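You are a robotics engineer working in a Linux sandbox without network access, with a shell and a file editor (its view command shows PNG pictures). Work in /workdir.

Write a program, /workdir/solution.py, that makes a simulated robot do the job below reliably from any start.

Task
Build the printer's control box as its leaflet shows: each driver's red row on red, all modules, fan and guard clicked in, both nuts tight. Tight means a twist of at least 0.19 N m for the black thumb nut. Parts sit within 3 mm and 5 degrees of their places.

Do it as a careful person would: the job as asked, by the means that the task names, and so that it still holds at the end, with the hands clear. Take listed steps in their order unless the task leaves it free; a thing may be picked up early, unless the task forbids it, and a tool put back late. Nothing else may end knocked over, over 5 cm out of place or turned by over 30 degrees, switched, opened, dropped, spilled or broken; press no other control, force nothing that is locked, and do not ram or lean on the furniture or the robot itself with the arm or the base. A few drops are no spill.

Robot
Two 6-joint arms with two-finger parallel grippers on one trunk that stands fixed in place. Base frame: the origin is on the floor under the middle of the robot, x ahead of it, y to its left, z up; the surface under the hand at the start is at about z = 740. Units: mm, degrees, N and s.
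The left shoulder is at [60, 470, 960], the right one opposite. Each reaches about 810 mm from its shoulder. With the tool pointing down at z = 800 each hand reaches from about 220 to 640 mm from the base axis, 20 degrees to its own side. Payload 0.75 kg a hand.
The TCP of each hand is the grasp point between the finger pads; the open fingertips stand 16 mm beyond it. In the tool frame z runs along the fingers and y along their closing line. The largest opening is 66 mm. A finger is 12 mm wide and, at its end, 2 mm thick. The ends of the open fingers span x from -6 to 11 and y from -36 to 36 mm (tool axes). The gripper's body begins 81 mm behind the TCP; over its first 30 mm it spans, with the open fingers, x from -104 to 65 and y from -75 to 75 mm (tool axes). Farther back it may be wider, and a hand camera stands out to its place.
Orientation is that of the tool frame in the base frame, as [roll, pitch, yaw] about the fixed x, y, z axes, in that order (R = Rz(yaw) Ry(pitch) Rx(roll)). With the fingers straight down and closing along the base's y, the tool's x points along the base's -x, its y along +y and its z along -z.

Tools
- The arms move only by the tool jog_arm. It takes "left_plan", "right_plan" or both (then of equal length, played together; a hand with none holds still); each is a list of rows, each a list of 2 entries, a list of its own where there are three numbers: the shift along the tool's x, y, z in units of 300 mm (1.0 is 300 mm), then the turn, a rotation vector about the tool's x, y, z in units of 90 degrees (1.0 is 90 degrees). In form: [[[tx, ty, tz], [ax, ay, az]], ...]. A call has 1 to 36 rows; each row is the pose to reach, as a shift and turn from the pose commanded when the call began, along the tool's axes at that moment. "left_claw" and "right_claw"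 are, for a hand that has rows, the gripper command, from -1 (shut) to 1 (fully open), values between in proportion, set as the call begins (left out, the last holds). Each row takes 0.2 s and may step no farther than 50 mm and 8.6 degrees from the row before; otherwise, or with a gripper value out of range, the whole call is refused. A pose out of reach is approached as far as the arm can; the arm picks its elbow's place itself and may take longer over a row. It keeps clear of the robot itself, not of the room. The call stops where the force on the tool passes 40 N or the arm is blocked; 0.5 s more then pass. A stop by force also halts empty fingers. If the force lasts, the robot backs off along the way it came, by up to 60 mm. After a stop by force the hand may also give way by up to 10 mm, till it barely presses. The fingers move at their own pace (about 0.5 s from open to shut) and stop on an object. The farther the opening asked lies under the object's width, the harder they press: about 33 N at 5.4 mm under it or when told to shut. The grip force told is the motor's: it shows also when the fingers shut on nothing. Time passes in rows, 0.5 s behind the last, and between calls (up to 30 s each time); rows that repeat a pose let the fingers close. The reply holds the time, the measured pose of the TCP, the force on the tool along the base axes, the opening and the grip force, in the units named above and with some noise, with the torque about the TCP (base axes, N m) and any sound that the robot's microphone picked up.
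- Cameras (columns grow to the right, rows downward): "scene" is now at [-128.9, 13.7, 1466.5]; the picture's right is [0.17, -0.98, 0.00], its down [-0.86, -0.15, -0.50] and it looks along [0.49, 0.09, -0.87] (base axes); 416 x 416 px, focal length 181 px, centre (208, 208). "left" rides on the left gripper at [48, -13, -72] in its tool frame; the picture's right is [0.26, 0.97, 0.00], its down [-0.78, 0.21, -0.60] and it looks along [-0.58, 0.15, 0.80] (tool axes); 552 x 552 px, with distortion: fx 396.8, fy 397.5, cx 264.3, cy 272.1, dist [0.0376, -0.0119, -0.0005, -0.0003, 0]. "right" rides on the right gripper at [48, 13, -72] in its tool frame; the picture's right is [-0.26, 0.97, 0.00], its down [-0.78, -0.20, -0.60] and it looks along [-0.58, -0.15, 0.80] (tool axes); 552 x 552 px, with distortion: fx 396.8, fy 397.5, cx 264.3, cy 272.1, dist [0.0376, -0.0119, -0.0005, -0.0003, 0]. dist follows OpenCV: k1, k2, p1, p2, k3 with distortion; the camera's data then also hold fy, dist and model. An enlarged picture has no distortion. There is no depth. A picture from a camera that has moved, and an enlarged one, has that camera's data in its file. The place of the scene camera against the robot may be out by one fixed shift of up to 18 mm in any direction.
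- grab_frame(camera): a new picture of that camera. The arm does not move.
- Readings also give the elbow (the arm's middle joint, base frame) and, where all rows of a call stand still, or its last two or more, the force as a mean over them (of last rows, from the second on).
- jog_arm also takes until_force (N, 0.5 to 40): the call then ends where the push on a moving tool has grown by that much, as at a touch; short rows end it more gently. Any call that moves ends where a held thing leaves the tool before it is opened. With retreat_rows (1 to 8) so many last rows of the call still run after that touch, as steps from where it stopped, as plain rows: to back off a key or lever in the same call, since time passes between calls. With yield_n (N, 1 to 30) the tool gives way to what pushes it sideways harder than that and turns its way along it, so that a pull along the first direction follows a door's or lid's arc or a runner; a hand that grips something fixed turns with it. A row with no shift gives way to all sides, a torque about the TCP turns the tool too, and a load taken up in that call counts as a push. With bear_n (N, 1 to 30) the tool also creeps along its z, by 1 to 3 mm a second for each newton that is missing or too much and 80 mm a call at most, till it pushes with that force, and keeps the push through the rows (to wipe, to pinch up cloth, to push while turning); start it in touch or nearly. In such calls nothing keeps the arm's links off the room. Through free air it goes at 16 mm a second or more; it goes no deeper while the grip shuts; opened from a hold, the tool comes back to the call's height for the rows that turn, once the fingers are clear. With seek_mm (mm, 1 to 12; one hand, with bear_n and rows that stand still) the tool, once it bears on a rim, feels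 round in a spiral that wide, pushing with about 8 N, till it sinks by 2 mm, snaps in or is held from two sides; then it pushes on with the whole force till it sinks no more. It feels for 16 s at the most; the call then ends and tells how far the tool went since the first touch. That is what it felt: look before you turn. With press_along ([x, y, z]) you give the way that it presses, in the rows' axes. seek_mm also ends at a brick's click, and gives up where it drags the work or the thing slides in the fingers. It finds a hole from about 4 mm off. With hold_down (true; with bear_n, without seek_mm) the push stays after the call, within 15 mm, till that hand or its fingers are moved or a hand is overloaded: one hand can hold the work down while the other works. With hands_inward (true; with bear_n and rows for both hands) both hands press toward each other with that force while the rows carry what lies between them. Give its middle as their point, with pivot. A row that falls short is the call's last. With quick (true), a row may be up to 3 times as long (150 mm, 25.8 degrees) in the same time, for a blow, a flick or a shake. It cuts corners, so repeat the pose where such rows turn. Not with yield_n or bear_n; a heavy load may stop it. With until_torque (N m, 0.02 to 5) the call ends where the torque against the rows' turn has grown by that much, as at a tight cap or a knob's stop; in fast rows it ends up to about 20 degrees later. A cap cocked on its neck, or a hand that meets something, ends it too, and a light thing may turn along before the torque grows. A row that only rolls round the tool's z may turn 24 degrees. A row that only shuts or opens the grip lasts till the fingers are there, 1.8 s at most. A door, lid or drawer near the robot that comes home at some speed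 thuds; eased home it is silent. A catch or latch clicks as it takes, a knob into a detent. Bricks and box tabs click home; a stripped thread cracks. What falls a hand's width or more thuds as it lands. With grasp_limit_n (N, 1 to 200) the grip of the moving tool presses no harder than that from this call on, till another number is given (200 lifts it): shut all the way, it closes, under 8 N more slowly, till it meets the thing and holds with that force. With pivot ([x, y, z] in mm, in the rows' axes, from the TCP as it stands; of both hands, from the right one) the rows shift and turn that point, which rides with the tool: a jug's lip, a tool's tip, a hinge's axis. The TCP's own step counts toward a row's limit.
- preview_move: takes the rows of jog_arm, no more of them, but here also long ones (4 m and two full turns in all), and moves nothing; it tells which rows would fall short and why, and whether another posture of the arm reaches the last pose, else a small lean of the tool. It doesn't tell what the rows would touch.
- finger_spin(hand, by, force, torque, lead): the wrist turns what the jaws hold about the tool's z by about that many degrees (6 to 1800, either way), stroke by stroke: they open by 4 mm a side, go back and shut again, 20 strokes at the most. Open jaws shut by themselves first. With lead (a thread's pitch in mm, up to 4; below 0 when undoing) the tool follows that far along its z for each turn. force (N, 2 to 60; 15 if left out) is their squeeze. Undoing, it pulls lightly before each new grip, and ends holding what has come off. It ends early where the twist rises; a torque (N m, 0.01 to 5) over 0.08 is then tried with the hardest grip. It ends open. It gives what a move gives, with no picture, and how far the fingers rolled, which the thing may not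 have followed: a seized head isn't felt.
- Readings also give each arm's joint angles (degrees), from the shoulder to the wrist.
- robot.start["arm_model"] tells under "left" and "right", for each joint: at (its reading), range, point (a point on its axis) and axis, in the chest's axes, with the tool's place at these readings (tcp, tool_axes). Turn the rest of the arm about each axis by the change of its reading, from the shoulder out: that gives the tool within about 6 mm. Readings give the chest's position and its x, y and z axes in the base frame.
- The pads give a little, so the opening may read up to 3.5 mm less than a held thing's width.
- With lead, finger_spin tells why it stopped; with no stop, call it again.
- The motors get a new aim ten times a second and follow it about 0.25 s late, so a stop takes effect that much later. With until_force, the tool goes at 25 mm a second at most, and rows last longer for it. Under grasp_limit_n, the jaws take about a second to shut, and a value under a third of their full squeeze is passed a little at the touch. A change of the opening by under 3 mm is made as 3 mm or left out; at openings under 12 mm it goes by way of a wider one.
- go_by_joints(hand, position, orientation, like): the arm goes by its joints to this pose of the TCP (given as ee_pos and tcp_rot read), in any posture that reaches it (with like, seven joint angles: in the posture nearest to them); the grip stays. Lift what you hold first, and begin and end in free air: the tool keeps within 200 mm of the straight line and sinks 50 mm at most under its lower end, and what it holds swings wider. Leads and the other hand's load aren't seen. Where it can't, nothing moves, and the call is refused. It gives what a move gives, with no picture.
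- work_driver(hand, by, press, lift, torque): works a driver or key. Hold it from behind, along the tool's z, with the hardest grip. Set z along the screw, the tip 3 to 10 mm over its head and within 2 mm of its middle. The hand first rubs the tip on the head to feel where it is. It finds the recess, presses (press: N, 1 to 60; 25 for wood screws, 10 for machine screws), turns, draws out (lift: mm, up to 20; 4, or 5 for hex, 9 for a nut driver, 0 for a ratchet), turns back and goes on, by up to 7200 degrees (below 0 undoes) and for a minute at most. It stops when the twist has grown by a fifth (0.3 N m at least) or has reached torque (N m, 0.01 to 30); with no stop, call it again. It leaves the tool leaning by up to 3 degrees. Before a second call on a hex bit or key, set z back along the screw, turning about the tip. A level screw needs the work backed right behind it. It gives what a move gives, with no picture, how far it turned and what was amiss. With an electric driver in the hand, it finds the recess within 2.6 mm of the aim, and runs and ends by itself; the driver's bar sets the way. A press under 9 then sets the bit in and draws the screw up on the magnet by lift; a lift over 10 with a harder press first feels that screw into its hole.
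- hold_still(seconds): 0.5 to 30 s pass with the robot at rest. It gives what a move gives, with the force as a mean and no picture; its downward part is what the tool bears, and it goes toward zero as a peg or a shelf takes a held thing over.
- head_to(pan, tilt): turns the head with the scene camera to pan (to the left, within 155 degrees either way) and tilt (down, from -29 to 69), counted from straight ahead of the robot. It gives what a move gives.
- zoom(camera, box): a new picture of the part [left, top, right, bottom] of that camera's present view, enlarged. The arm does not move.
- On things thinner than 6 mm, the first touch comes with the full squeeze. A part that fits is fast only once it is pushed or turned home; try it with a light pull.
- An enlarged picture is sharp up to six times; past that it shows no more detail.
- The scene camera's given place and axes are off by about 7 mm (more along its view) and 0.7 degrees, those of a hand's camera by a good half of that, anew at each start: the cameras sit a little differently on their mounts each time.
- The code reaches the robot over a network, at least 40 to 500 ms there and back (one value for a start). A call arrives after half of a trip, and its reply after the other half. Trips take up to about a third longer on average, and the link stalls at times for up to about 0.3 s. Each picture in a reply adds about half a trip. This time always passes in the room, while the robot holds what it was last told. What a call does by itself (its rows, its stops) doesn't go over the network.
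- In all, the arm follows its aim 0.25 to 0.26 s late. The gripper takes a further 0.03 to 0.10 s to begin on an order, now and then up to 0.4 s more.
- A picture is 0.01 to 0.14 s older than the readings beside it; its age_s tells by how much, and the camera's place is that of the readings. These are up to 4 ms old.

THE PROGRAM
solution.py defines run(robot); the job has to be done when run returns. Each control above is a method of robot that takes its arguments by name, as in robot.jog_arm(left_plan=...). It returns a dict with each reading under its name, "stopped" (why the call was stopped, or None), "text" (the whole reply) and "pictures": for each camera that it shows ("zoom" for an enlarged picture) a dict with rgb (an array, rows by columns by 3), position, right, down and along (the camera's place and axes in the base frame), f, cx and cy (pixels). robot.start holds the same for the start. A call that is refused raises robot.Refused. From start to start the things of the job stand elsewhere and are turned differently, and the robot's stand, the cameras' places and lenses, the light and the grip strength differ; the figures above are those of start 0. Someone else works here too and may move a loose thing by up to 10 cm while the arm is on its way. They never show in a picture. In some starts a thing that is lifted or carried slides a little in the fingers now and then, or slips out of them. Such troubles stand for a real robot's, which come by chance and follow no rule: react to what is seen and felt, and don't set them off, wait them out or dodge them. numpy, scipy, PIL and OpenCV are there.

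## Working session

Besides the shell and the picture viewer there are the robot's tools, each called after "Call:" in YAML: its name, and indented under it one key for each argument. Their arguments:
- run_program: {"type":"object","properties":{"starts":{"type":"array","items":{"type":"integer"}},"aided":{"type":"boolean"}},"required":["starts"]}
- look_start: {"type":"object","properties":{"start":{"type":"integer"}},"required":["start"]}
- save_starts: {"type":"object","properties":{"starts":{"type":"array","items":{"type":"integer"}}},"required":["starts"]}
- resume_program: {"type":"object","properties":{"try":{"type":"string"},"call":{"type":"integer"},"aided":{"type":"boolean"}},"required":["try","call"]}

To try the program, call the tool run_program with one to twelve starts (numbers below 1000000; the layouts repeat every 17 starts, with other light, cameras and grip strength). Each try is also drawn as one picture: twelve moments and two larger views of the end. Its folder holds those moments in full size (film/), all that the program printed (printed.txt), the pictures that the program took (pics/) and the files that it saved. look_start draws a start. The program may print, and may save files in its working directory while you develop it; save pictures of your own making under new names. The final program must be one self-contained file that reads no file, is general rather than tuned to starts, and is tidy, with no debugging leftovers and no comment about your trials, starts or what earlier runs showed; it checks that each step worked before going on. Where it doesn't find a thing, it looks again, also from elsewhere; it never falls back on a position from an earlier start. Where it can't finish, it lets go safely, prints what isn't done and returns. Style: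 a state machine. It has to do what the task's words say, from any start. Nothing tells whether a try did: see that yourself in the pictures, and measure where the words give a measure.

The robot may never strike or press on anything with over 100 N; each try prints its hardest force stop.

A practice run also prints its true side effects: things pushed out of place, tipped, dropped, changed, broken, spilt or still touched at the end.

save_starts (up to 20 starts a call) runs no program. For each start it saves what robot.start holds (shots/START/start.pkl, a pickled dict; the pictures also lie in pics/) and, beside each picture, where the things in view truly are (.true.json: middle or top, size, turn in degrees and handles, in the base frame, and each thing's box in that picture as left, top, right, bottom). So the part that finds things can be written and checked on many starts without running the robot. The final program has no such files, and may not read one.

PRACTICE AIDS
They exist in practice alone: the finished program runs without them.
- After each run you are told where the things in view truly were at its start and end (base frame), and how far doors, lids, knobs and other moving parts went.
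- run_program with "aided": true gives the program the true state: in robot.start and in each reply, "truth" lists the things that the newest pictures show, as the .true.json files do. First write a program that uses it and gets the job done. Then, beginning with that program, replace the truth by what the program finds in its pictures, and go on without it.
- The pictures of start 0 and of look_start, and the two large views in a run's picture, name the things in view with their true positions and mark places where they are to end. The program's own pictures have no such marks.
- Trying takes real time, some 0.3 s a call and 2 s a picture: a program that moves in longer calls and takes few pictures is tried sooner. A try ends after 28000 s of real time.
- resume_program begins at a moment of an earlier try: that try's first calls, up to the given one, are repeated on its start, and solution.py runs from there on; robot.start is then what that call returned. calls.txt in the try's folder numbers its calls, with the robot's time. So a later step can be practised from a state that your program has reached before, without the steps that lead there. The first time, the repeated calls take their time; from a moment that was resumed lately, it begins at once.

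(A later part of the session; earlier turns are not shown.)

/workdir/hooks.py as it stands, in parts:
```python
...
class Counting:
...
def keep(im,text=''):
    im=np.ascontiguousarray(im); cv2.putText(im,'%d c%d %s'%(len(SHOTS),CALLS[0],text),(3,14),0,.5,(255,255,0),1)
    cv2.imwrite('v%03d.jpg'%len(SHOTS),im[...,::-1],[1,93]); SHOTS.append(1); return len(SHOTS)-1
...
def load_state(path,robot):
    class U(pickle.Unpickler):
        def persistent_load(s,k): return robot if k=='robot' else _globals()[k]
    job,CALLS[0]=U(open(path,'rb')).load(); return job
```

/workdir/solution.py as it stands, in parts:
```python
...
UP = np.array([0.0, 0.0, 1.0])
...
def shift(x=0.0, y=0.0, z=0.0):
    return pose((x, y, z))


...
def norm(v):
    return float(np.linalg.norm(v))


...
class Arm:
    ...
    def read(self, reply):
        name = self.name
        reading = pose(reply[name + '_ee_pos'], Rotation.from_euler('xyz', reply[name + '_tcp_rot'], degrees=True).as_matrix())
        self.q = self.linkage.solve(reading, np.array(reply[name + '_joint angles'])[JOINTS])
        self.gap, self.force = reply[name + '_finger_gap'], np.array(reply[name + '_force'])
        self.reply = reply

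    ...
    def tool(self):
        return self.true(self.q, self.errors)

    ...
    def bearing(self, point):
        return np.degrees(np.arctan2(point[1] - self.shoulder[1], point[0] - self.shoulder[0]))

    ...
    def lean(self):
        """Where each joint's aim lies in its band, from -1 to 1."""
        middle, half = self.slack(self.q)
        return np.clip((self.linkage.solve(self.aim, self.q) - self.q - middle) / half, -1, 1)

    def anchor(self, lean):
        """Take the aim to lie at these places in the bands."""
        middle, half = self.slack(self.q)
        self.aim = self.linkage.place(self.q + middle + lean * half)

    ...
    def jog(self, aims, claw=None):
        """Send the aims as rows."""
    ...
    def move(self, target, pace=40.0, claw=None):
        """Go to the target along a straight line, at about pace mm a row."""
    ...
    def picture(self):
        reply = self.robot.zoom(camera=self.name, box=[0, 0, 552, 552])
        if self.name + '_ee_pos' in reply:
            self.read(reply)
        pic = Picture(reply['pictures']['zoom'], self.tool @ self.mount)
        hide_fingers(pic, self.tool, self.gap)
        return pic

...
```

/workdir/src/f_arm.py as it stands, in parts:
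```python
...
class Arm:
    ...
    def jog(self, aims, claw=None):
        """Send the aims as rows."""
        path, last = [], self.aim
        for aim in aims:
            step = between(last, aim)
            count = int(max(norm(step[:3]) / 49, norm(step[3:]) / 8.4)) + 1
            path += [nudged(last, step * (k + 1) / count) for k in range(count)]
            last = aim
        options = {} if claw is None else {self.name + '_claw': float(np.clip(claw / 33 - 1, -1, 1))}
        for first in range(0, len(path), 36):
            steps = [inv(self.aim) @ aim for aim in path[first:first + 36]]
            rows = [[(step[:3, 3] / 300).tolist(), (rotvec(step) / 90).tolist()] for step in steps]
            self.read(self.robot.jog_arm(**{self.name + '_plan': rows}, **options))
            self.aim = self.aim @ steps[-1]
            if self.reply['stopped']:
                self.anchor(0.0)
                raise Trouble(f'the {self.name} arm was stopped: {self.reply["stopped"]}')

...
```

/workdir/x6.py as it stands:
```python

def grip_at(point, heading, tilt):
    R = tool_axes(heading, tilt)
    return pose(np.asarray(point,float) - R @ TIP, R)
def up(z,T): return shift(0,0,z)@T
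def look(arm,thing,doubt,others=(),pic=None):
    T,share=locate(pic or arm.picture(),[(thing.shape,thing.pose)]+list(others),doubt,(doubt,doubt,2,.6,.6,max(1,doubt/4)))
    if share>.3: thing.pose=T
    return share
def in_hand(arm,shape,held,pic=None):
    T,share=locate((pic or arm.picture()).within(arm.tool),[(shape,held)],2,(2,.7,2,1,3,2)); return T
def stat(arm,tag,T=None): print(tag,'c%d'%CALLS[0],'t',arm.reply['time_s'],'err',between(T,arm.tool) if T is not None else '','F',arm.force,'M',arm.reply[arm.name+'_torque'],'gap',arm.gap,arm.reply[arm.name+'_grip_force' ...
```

View /workdir/pics/m.png

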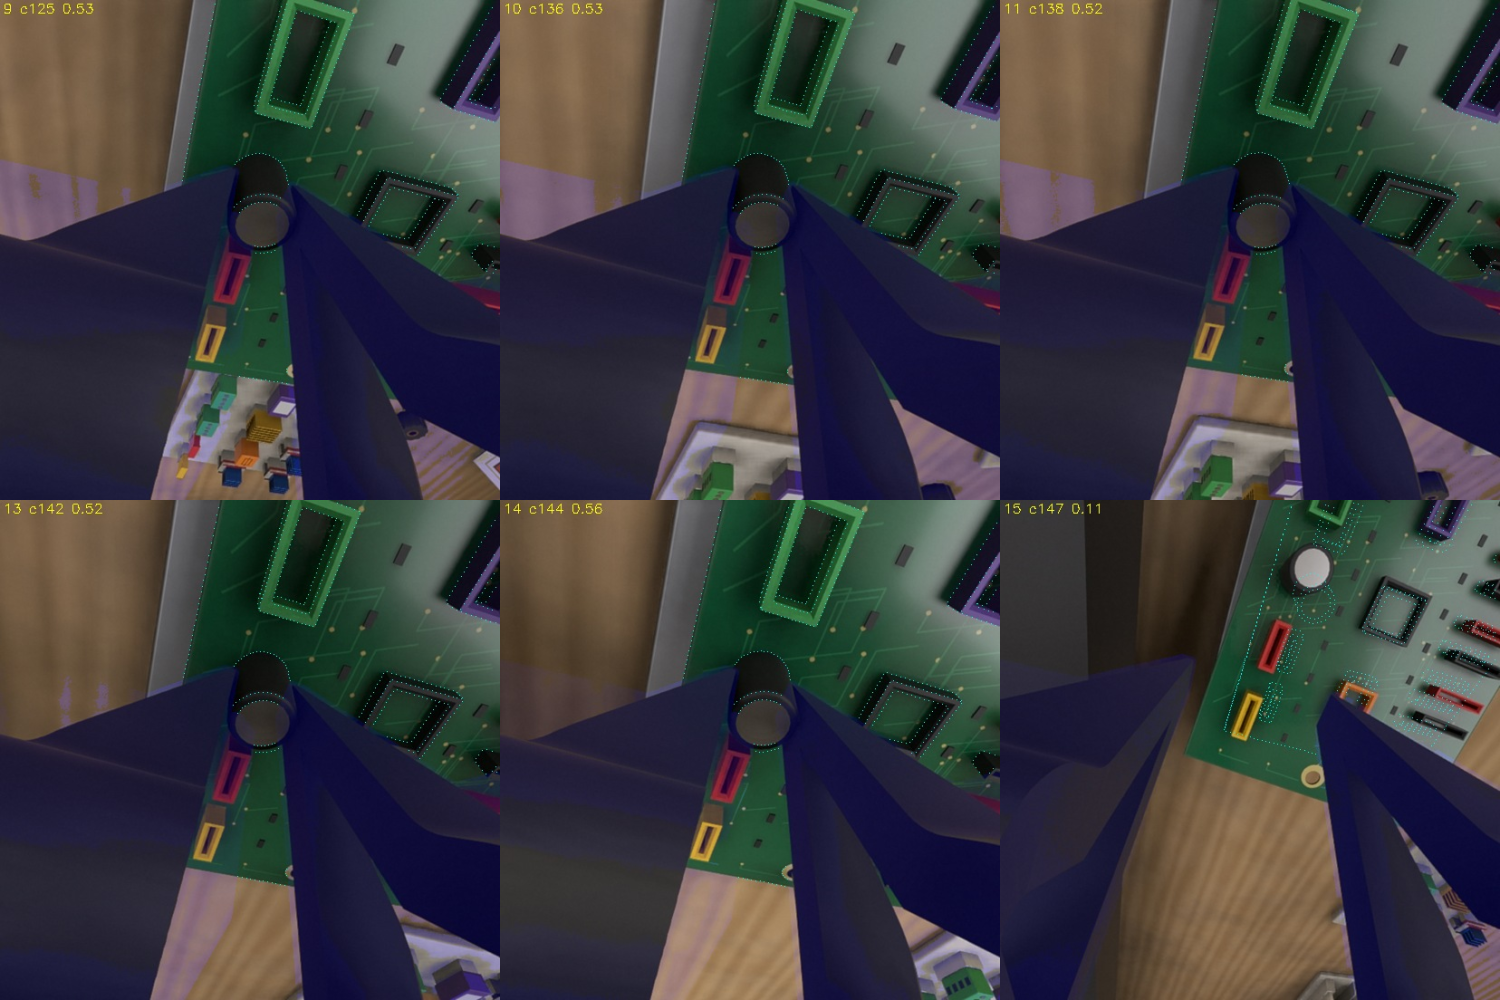

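View /workdir/runs/014_start4/film.png

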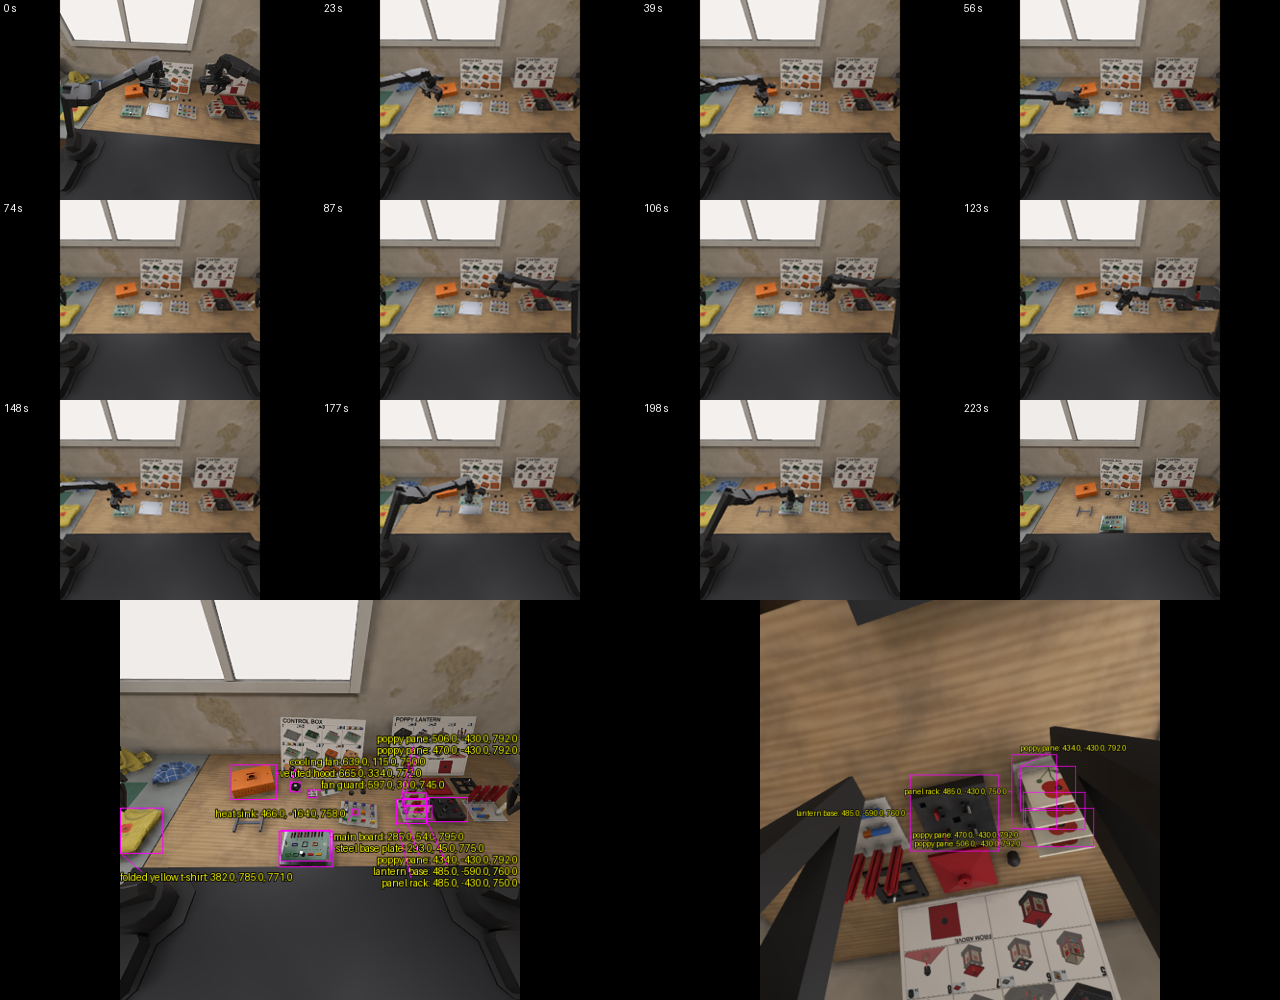

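```bash
cd /workdir && cat > x8.py <<'EOF'
def run(robot):
    job=load_state('/workdir/runs/014_start4/state_board_149.pkl',Counting(robot)); A=job.left; B=job.board; P=job.box
    CALLS[0]=144
    A.read(robot.start); A.anchor(0.0)
    stat(A,'start'); print(A.tool[:3,3])
    keep(A.picture().rgb)
    A.read(job.robot.jog_arm(left_plan=[[[0,0,0],[0,0,0]]]*2,left_claw=36/33-1)); stat(A,'opened'); print(A.tool[:3,3])
    keep(A.picture().rgb)
    for k in range(5):
        A.read(job.robot.jog_arm(left_plan=[[[0,0,-12/300],[0,0,0]]]*2)); stat(A,'up'); print(A.tool[:3,3])
        keep(A.picture().rgb)
EOF
cat src/*.py hooks.py x5_base.py x6.py x8.py > solution.py
```

```text
(no output)
```

Call:
resume_program:
  try: "014_start4"
  call: 144

```text
start 4: the program ran to its end; ended at 221 s after 13 calls; force stops 0; side effects: none; picture: runs/015_start4/film.png
truly, at the start (base frame, mm): steel base plate middle [455.0, 71.0, 775.0], turned -95.0 degrees; main board middle [421.0, 303.0, 766.0], turned -89.0 degrees; vented hood middle [665.0, 334.0, 772.0], turned -72.0 degrees; motor driver middle [518.0, -133.0, 761.0], turned -100.0 degrees; motor driver middle [512.0, -172.0, 761.0], turned -100.0 degrees; motor driver middle [505.0, -212.0, 761.0], turned -100.0 degrees; motor driver middle [498.0, -251.0, 761.0], turned -100.0 degrees; motor driver middle [453.0, -243.0, 761.0], turned -100.0 degrees; radio module middle [473.0, -125.0, 757.0], turned -100.0 degrees; heat sink middle [466.0, -164.0, 758.0], turned -100.0 degrees; heater relay middle [459.0, -204.0, 759.0], turned -100.0 degrees; terminal block middle [428.0, -117.0, 759.0], turned -100.0 degrees; terminal block middle [421.0, -156.0, 759.0], turned -100.0 degrees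; red blade fuse middle [414.0, -196.0, 760.0], turned -100.0 degrees; yellow blade fuse middle [407.0, -235.0, 760.0], turned -100.0 degrees; cooling fan middle [639.0, 115.0, 750.0], turned -114.0 degrees
truly, at the end (base frame, mm): steel base plate middle [295.0, 45.0, 775.0], turned -93.0 degrees; main board middle [296.0, 45.0, 770.0], turned -93.0 degrees; vented hood middle [665.0, 334.0, 772.0], turned -72.0 degrees; motor driver middle [512.0, -172.0, 761.0], turned -100.0 degrees; motor driver middle [505.0, -212.0, 761.0], turned -100.0 degrees; radio module middle [473.0, -125.0, 757.0], turned -100.0 degrees; heat sink middle [466.0, -164.0, 758.0], turned -100.0 degrees; terminal block middle [428.0, -117.0, 759.0], turned -100.0 degrees; cooling fan middle [639.0, 115.0, 750.0], turned -114.0 degrees; fan guard middle [597.0, 30.0, 745.0], turned -88.0 degrees; board rest middle [421.0, 303.0, 747.0], turned -89.0 degrees; module holder middle [463.0, -184.0, 748.0], turned -100.0 degrees; poppy pane middle [434.0, -430.0, 792.0], turned -90.0 degrees; poppy pane middle [470.0, -430.0, 792.0], turned -90.0 degrees; peg strip middle [604.0, -65.0, 750.0], turned -73.0 degrees; poppy pane middle [506.0, -430.0, 792.0], turned -90.0 degrees
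start c144 t 213.3 err  F [16.7 -8.5 -1.6] M [0.29, -0.27, -0.08] gap 15.0 33.3
[253.29  45.63 782.75]
opened c146 t 214.7 err  F [ 11.6 -11.9  -2.5] M [0.35, -0.02, -0.11] gap 36.8 2.7
[242.78  43.22 781.74]
up c148 t 215.9 err  F [ 11.  -11.3 -10.3] M [-0.33, -0.16, -0.01] gap 37.0 3.6
[242.85  44.19 787.36]
up c150 t 217.0 err  F [ 11.  -10.3  -9.5] M [-0.36, -0.18, -0.09] gap 36.8 2.8
[242.12  45.01 798.75]
up c152 t 218.2 err  F [  7.9  -5.1 -11.2] M [-0.42, -0.11, -0.02] gap 37.0 3.2
[241.27  47.05 809.01]
up c154 t 219.3 err  F [  4.5   1.4 -10. ] M [-0.4, -0.11, 0.02] gap 36.8 2.2
[240.86  48.79 820.4 ]
up c156 t 220.4 err  F [-0.5  1.1 -8. ] M [-0.3, -0.23, -0.05] gap 36.1 0.0
[235.18  47.76 834.15]
```

```bash
cd /workdir && cat > x8.py <<'EOF'
LOG=[]
def rec(A,tag):
    r=A.reply; LOG.append((tag,A.aim.copy(),A.q.copy(),np.r_[A.force,r[A.name+'_torque']],A.tool))
def step(A,d,tag,rows=1,still=3):
    A.jog([shift(*(np.array(d)*(k+1)/rows))@A.aim for k in range(rows)]+[shift(*d)@A.aim]*still); rec(A,tag)
def run(robot):
    job=load_state('/workdir/runs/013_start4/state_cal_72.pkl',Counting(robot)); A=job.left
    for (x,y,tilt) in ((300,150,0),(280,-20,15)):
        T=grip_at((x,y,740),A.bearing((x,y)),tilt)
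        A.move(up(100,T),claw=0); A.move(up(30,T),10); rec(A,'start')
        b=np.radians(A.bearing((x,y))); er=np.array([np.cos(b),np.sin(b),0]); et=np.cross(UP,er)
        for d in [er]*4+[-er]*8+[er]*4+[et]*4+[-et]*8+[et]*4+[UP*2]*6+[-UP*2]*6: step(A,1.5*d,'free')
        for k in range(14): step(A,(0,0,-6),'press')
        for d in [er]*3+[-er]*6+[er]*3+[et]*3+[-et]*6+[et]*3: step(A,1.5*d,'side')
        for k in range(14): step(A,(0,0,6),'lift')
        A.anchor(A.lean()); A.move(up(30,T),10); A.move(up(5,T),10); stat(A,'hover',T)
        for n in (5,12,25):
            A.read(job.robot.jog_arm(left_plan=[[[0,0,0],[0,0,0]]]*10,bear_n=n,press_along=list(A.tool[:3,:3].T@-UP))); stat(A,'bear %d'%n,T)
            A.read(job.robot.hold_still(seconds=1)); stat(A,'after',T)
        A.anchor(0.); A.move(up(100,T))
    pickle.dump(LOG,open('log.pkl','wb'))
EOF
cat src/*.py hooks.py x5_base.py x6.py x8.py > solution.py
```

```text
(no output)
```

Call:
resume_program:
  try: "013_start4"
  call: 72

```text
start 4: the program crashed; ended at 193 s after 37 calls; force stops 0; side effects: none; picture: runs/016_start4/film.png
truly, at the start (base frame, mm): steel base plate middle [455.0, 71.0, 775.0], turned -95.0 degrees; main board middle [421.0, 303.0, 766.0], turned -89.0 degrees; vented hood middle [665.0, 334.0, 772.0], turned -72.0 degrees; motor driver middle [518.0, -133.0, 761.0], turned -100.0 degrees; motor driver middle [512.0, -172.0, 761.0], turned -100.0 degrees; motor driver middle [505.0, -212.0, 761.0], turned -100.0 degrees; motor driver middle [498.0, -251.0, 761.0], turned -100.0 degrees; motor driver middle [453.0, -243.0, 761.0], turned -100.0 degrees; radio module middle [473.0, -125.0, 757.0], turned -100.0 degrees; heat sink middle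 [466.0, -164.0, 758.0], turned -100.0 degrees; heater relay middle [459.0, -204.0, 759.0], turned -100.0 degrees; terminal block middle [428.0, -117.0, 759.0], turned -100.0 degrees; terminal block middle [421.0, -156.0, 759.0], turned -100.0 degrees; red blade fuse middle [414.0, -196.0, 760.0], turned -100.0 degrees; yellow blade fuse middle [407.0, -235.0, 760.0], turned -100.0 degrees; cooling fan middle [639.0, 115.0, 750.0], turned -114.0 degrees
truly, at the end (base frame, mm): steel base plate middle [455.0, 71.0, 775.0], turned -95.0 degrees; main board middle [421.0, 303.0, 766.0], turned -89.0 degrees; vented hood middle [665.0, 334.0, 772.0], turned -72.0 degrees; heat sink middle [466.0, -164.0, 758.0], turned -100.0 degrees; cooling fan middle [639.0, 115.0, 750.0], turned -114.0 degrees; fan guard middle [597.0, 30.0, 745.0], turned -88.0 degrees; poppy pane middle [434.0, -430.0, 792.0], turned -90.0 degrees; module holder middle [463.0, -184.0, 748.0], turned -100.0 degrees; peg strip middle [604.0, -65.0, 750.0], turned -73.0 degrees; poppy pane middle [470.0, -430.0, 792.0], turned -90.0 degrees; poppy pane middle [506.0, -430.0, 792.0], turned -90.0 degrees; lantern base middle [485.0, -590.0, 760.0], turned -90.0 degrees; panel rack middle [485.0, -430.0, 750.0], turned -90.0 degrees; poppy pane middle [537.0, -430.0, 792.0], turned -90.0 degrees
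Traceback (most recent call last):
  File "solution.py", line 1107, in run
    for d in [er]*4+[-er]*8+[er]*4+[et]*4+[-et]*8+[et]*4+[UP*2]*6+[-UP*2]*6: step(A,1.5*d,'free')
                                                                             ~~~~^^^^^^^^^^^^^^^^
  File "solution.py", line 1100, in step
    A.jog([shift(*(np.array(d)*(k+1)/rows))@A.aim for k in range(rows)]+[shift(*d)@A.aim]*still); rec(A,tag)
    ~~~~~^^^^^^^^^^^^^^^^^^^^^^^^^^^^^^^^^^^^^^^^^^^^^^^^^^^^^^^^^^^^^^^^^^^^^^^^^^^^^^^^^^^^^^^
  File "solution.py", line 805, in jog
    self.read(self.robot.jog_arm(**{self.name + '_plan': rows}, **options))
              ~~~~~~~~~~~~~~~~~~^^^^^^^^^^^^^^^^^^^^^^^^^^^^^^^^^^^^^^^^^^
  File "solution.py", line 969, in f
    CALLS[0]+=1; r=v(**a)
                   ~^^^^^
Refused: row 1 steps farther than a row can; nothing moved
```

```bash
cd /workdir && python - <<'EOF'
s=open('src/f_arm.py').read()
s=s.replace("self.aim = self.aim @ steps[-1]","self.aim = path[first + len(steps) - 1]")
open('src/f_arm.py','w').write(s)
EOF
cat src/*.py hooks.py x5_base.py x6.py x8.py > solution.py
```

```text
(no output)
```

Call:
resume_program:
  try: "013_start4"
  call: 72

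```text
start 4: the program crashed; ended at 218 s after 54 calls; force stops 1, the hardest at 47 N; side effects: none; picture: runs/017_start4/film.png
truly, at the start (base frame, mm): steel base plate middle [455.0, 71.0, 775.0], turned -95.0 degrees; main board middle [421.0, 303.0, 766.0], turned -89.0 degrees; vented hood middle [665.0, 334.0, 772.0], turned -72.0 degrees; motor driver middle [518.0, -133.0, 761.0], turned -100.0 degrees; motor driver middle [512.0, -172.0, 761.0], turned -100.0 degrees; motor driver middle [505.0, -212.0, 761.0], turned -100.0 degrees; motor driver middle [498.0, -251.0, 761.0], turned -100.0 degrees; motor driver middle [453.0, -243.0, 761.0], turned -100.0 degrees; radio module middle [473.0, -125.0, 757.0], turned -100.0 degrees; heat sink middle [466.0, -164.0, 758.0], turned -100.0 degrees; heater relay middle [459.0, -204.0, 759.0], turned -100.0 degrees; terminal block middle [428.0, -117.0, 759.0], turned -100.0 degrees; terminal block middle [421.0, -156.0, 759.0], turned -100.0 degrees; red blade fuse middle [414.0, -196.0, 760.0], turned -100.0 degrees; yellow blade fuse middle [407.0, -235.0, 760.0], turned -100.0 degrees; cooling fan middle [639.0, 115.0, 750.0], turned -114.0 degrees
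truly, at the end (base frame, mm): steel base plate middle [455.0, 71.0, 775.0], turned -95.0 degrees; main board middle [421.0, 303.0, 766.0], turned -89.0 degrees; vented hood middle [665.0, 334.0, 772.0], turned -72.0 degrees; heat sink middle [466.0, -164.0, 758.0], turned -100.0 degrees; cooling fan middle [639.0, 115.0, 750.0], turned -114.0 degrees; fan guard middle [597.0, 30.0, 745.0], turned -88.0 degrees; module holder middle [463.0, -184.0, 748.0], turned -100.0 degrees; peg strip middle [604.0, -65.0, 750.0], turned -73.0 degrees; poppy pane middle [434.0, -430.0, 792.0], turned -90.0 degrees; poppy pane middle [470.0, -430.0, 792.0], turned -90.0 degrees; poppy pane middle [506.0, -430.0, 792.0], turned -90.0 degrees; lantern base middle [485.0, -590.0, 760.0], turned -90.0 degrees; panel rack middle [485.0, -430.0, 750.0], turned -90.0 degrees; poppy pane middle [537.0, -430.0, 792.0], turned -90.0 degrees
   <126 jog_arm> stops so far: 1, the hardest at 47 N | stopped in row 2 (left hand): the force on the tool passed its limit at 47 N (the readings are from after the stop); the commanded pose is now the measured one
Traceback (most recent call last):
  File "solution.py", line 1108, in run
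    for k in range(14): step(A,(0,0,-6),'press')
                        ~~~~^^^^^^^^^^^^^^^^^^^^
  File "solution.py", line 1100, in step
    A.jog([shift(*(np.array(d)*(k+1)/rows))@A.aim for k in range(rows)]+[shift(*d)@A.aim]*still); rec(A,tag)
    ~~~~~^^^^^^^^^^^^^^^^^^^^^^^^^^^^^^^^^^^^^^^^^^^^^^^^^^^^^^^^^^^^^^^^^^^^^^^^^^^^^^^^^^^^^^^
  File "solution.py", line 809, in jog
    raise Trouble(f'the {self.name} arm was stopped: {self.reply["stopped"]}')
<run_path>.Trouble: the left arm was stopped: stopped in row 2 (left hand): the force on the tool passed its limit at 47 N (the readings are from after the stop); the commanded pose is now the measured one
```

```bash
cd /workdir && python - <<'EOF'
s=open('x8.py').read()
s=s.replace("for k in range(14): step(A,(0,0,-6),'press')","""n=0
        while norm(A.force)<25: step(A,(0,0,-4),'press'); n+=1""")
s=s.replace("for k in range(14): step(A,(0,0,6),'lift')","for k in range(n+3): step(A,(0,0,4),'lift')\n        pickle.dump(LOG,open('log.pkl','wb'))")
open('x8.py','w').write(s)
EOF
cat src/*.py hooks.py x5_base.py x6.py x8.py > solution.py
```

```text
(no output)
```

Call:
resume_program:
  try: "013_start4"
  call: 72

```text
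start 4: the program crashed; ended at 225 s after 59 calls; force stops 1, the hardest at 40 N; side effects: none; picture: runs/018_start4/film.png
truly, at the start (base frame, mm): steel base plate middle [455.0, 71.0, 775.0], turned -95.0 degrees; main board middle [421.0, 303.0, 766.0], turned -89.0 degrees; vented hood middle [665.0, 334.0, 772.0], turned -72.0 degrees; motor driver middle [518.0, -133.0, 761.0], turned -100.0 degrees; motor driver middle [512.0, -172.0, 761.0], turned -100.0 degrees; motor driver middle [505.0, -212.0, 761.0], turned -100.0 degrees; motor driver middle [498.0, -251.0, 761.0], turned -100.0 degrees; motor driver middle [453.0, -243.0, 761.0], turned -100.0 degrees; radio module middle [473.0, -125.0, 757.0], turned -100.0 degrees; heat sink middle [466.0, -164.0, 758.0], turned -100.0 degrees; heater relay middle [459.0, -204.0, 759.0], turned -100.0 degrees; terminal block middle [428.0, -117.0, 759.0], turned -100.0 degrees; terminal block middle [421.0, -156.0, 759.0], turned -100.0 degrees; red blade fuse middle [414.0, -196.0, 760.0], turned -100.0 degrees; yellow blade fuse middle [407.0, -235.0, 760.0], turned -100.0 degrees; cooling fan middle [639.0, 115.0, 750.0], turned -114.0 degrees
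truly, at the end (base frame, mm): steel base plate middle [455.0, 71.0, 775.0], turned -95.0 degrees; main board middle [421.0, 303.0, 766.0], turned -89.0 degrees; vented hood middle [665.0, 334.0, 772.0], turned -72.0 degrees; heat sink middle [466.0, -164.0, 758.0], turned -100.0 degrees; cooling fan middle [639.0, 115.0, 750.0], turned -114.0 degrees; fan guard middle [597.0, 30.0, 745.0], turned -88.0 degrees; module holder middle [463.0, -184.0, 748.0], turned -100.0 degrees; peg strip middle [604.0, -65.0, 750.0], turned -73.0 degrees; poppy pane middle [434.0, -430.0, 792.0], turned -90.0 degrees; poppy pane middle [470.0, -430.0, 792.0], turned -90.0 degrees; poppy pane middle [506.0, -430.0, 792.0], turned -90.0 degrees; lantern base middle [485.0, -590.0, 760.0], turned -90.0 degrees; panel rack middle [485.0, -430.0, 750.0], turned -90.0 degrees; poppy pane middle [537.0, -430.0, 792.0], turned -90.0 degrees
   <131 jog_arm> stops so far: 1, the hardest at 40 N | stopped in row 2 (left hand): the force on the tool passed its limit at 40 N (the readings are from after the stop); the commanded pose is now the measured one
Traceback (most recent call last):
  File "solution.py", line 1110, in run
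    for d in [er]*3+[-er]*6+[er]*3+[et]*3+[-et]*6+[et]*3: step(A,1.5*d,'side')
                                                          ~~~~^^^^^^^^^^^^^^^^
  File "solution.py", line 1100, in step
    A.jog([shift(*(np.array(d)*(k+1)/rows))@A.aim for k in range(rows)]+[shift(*d)@A.aim]*still); rec(A,tag)
    ~~~~~^^^^^^^^^^^^^^^^^^^^^^^^^^^^^^^^^^^^^^^^^^^^^^^^^^^^^^^^^^^^^^^^^^^^^^^^^^^^^^^^^^^^^^^
  File "solution.py", line 809, in jog
    raise Trouble(f'the {self.name} arm was stopped: {self.reply["stopped"]}')
<run_path>.Trouble: the left arm was stopped: stopped in row 2 (left hand): the force on the tool passed its limit at 40 N (the readings are from after the stop); the commanded pose is now the measured one
```

```bash
cd /workdir && python - <<'EOF'
s=open('x8.py').read()
s=s.replace("for d in [er]*3+[-er]*6+[er]*3+[et]*3+[-et]*6+[et]*3: step(A,1.5*d,'side')","for d in [-er]*3+[er]*3+[et]*3+[-et]*6+[et]*3: step(A,1.5*d,'side')")
s=s.replace("A.tool))\n","A.tool)); pickle.dump(LOG,open('log.pkl','wb'))\n",1)
open('x8.py','w').write(s)
EOF
cat src/*.py hooks.py x5_base.py x6.py x8.py > solution.py
```

```text
(no output)
```

Call:
resume_program:
  try: "013_start4"
  call: 72

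```text
start 4: the program ran to its end; ended at 421 s after 192 calls; force stops 1, the hardest at 40 N; side effects: none; picture: runs/019_start4/film.png
truly, at the start (base frame, mm): steel base plate middle [455.0, 71.0, 775.0], turned -95.0 degrees; main board middle [421.0, 303.0, 766.0], turned -89.0 degrees; vented hood middle [665.0, 334.0, 772.0], turned -72.0 degrees; motor driver middle [518.0, -133.0, 761.0], turned -100.0 degrees; motor driver middle [512.0, -172.0, 761.0], turned -100.0 degrees; motor driver middle [505.0, -212.0, 761.0], turned -100.0 degrees; motor driver middle [498.0, -251.0, 761.0], turned -100.0 degrees; motor driver middle [453.0, -243.0, 761.0], turned -100.0 degrees; radio module middle [473.0, -125.0, 757.0], turned -100.0 degrees; heat sink middle [466.0, -164.0, 758.0], turned -100.0 degrees; heater relay middle [459.0, -204.0, 759.0], turned -100.0 degrees; terminal block middle [428.0, -117.0, 759.0], turned -100.0 degrees; terminal block middle [421.0, -156.0, 759.0], turned -100.0 degrees; red blade fuse middle [414.0, -196.0, 760.0], turned -100.0 degrees; yellow blade fuse middle [407.0, -235.0, 760.0], turned -100.0 degrees; cooling fan middle [639.0, 115.0, 750.0], turned -114.0 degrees
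truly, at the end (base frame, mm): steel base plate middle [455.0, 71.0, 775.0], turned -95.0 degrees; main board middle [421.0, 303.0, 766.0], turned -89.0 degrees; vented hood middle [665.0, 334.0, 772.0], turned -72.0 degrees; heat sink middle [466.0, -164.0, 758.0], turned -100.0 degrees; cooling fan middle [639.0, 115.0, 750.0], turned -114.0 degrees; fan guard middle [597.0, 30.0, 745.0], turned -88.0 degrees; module holder middle [463.0, -184.0, 748.0], turned -100.0 degrees; peg strip middle [604.0, -65.0, 750.0], turned -73.0 degrees; poppy pane middle [434.0, -430.0, 792.0], turned -90.0 degrees; poppy pane middle [470.0, -430.0, 792.0], turned -90.0 degrees; poppy pane middle [506.0, -430.0, 792.0], turned -90.0 degrees; lantern base middle [485.0, -590.0, 760.0], turned -90.0 degrees; panel rack middle [485.0, -430.0, 750.0], turned -90.0 degrees; poppy pane middle [537.0, -430.0, 792.0], turned -90.0 degrees
hover c161 t 267.0 err [ 0.14 -0.37  4.66 -0.06 -0.17 -0.14] F [ 1.9 -1.2  4.3] M [0.31, 0.18, -0.01] gap 0.0 22.5
bear 5 c162 t 269.6 err [-0.25  0.34 -0.78  0.08 -0.01 -0.26] F [-0.6 -1.4  8.6] M [0.25, 0.13, -0.05] gap 0.0 23.3
after c163 t 271.2 err [-0.27  0.43 -0.8  -0.   -0.07 -0.26] F [ 0.8 -0.6  6.5] M [0.24, 0.15, -0.03] gap 0.0 23.1
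bear 12 c164 t 273.8 err [-0.27  0.33 -0.9  -0.01 -0.07 -0.26] F [-3.9  5.5 16.2] M [0.31, 0.19, -0.04] gap 0.0 22.9
after c165 t 275.4 err [-0.17  0.33 -0.9  -0.01 -0.07 -0.26] F [-3.4  6.2 17.3] M [0.29, 0.2, -0.04] gap 0.0 22.9
bear 25 c166 t 278.0 err [-0.07  0.23 -1.   -0.01 -0.07 -0.26] F [-7.1 10.2 27.6] M [0.57, 0.35, -0.06] gap 0.0 23.0
after c167 t 279.6 err [-0.07  0.23 -1.   -0.01 -0.07 -0.26] F [-6.6 10.6 27.5] M [0.57, 0.37, -0.05] gap 0.0 22.5
hover c257 t 407.7 err [-0.48  1.97  2.2   0.07  0.28 -0.21] F [ 1.  -3.7  4.5] M [0.3, 0.11, -0.02] gap 0.0 22.9
bear 5 c258 t 410.3 err [-0.54  2.28  0.61  0.12  0.43 -0.25] F [-3.2  2.9  9.3] M [0.16, 0.03, -0.05] gap 0.0 23.4
after c259 t 411.9 err [-0.54  2.28  0.61  0.12  0.43 -0.25] F [-2.1  2.6  9.1] M [0.25, 0.04, -0.04] gap 0.0 23.4
bear 12 c260 t 414.5 err [-0.35  1.87  0.48  0.03  0.38 -0.25] F [-5.3  9.2 15.6] M [0.32, 0.06, -0.06] gap 0.0 22.8
after c261 t 416.1 err [-0.35  1.87  0.48  0.03  0.38 -0.25] F [-5.7 10.  15.6] M [0.34, 0.06, -0.07] gap 0.0 22.3
   <262 jog_arm> stops so far: 1, the hardest at 40 N | stopped in row 5 (left hand): the force on the tool passed its limit at 40 N (the readings are from after the stop); the commanded pose is now the measured one
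bear 25 c262 t 417.5 err [-1.58  0.14  0.99 -0.33  0.43 -0.32] F [ 0.2 -1.2 -0.3] M [0.13, 0.02, 0.03] gap 0.0 0.1
   <263 hold_still> stops so far: 1, the hardest at 40 N
after c263 t 419.1 err [-1.48  0.23  0.99 -0.33  0.42 -0.22] F [-1.2 -1.8  0.4] M [0.14, 0.09, -0.01] gap 0.0 0.0
   <264 jog_arm> stops so far: 1, the hardest at 40 N
```

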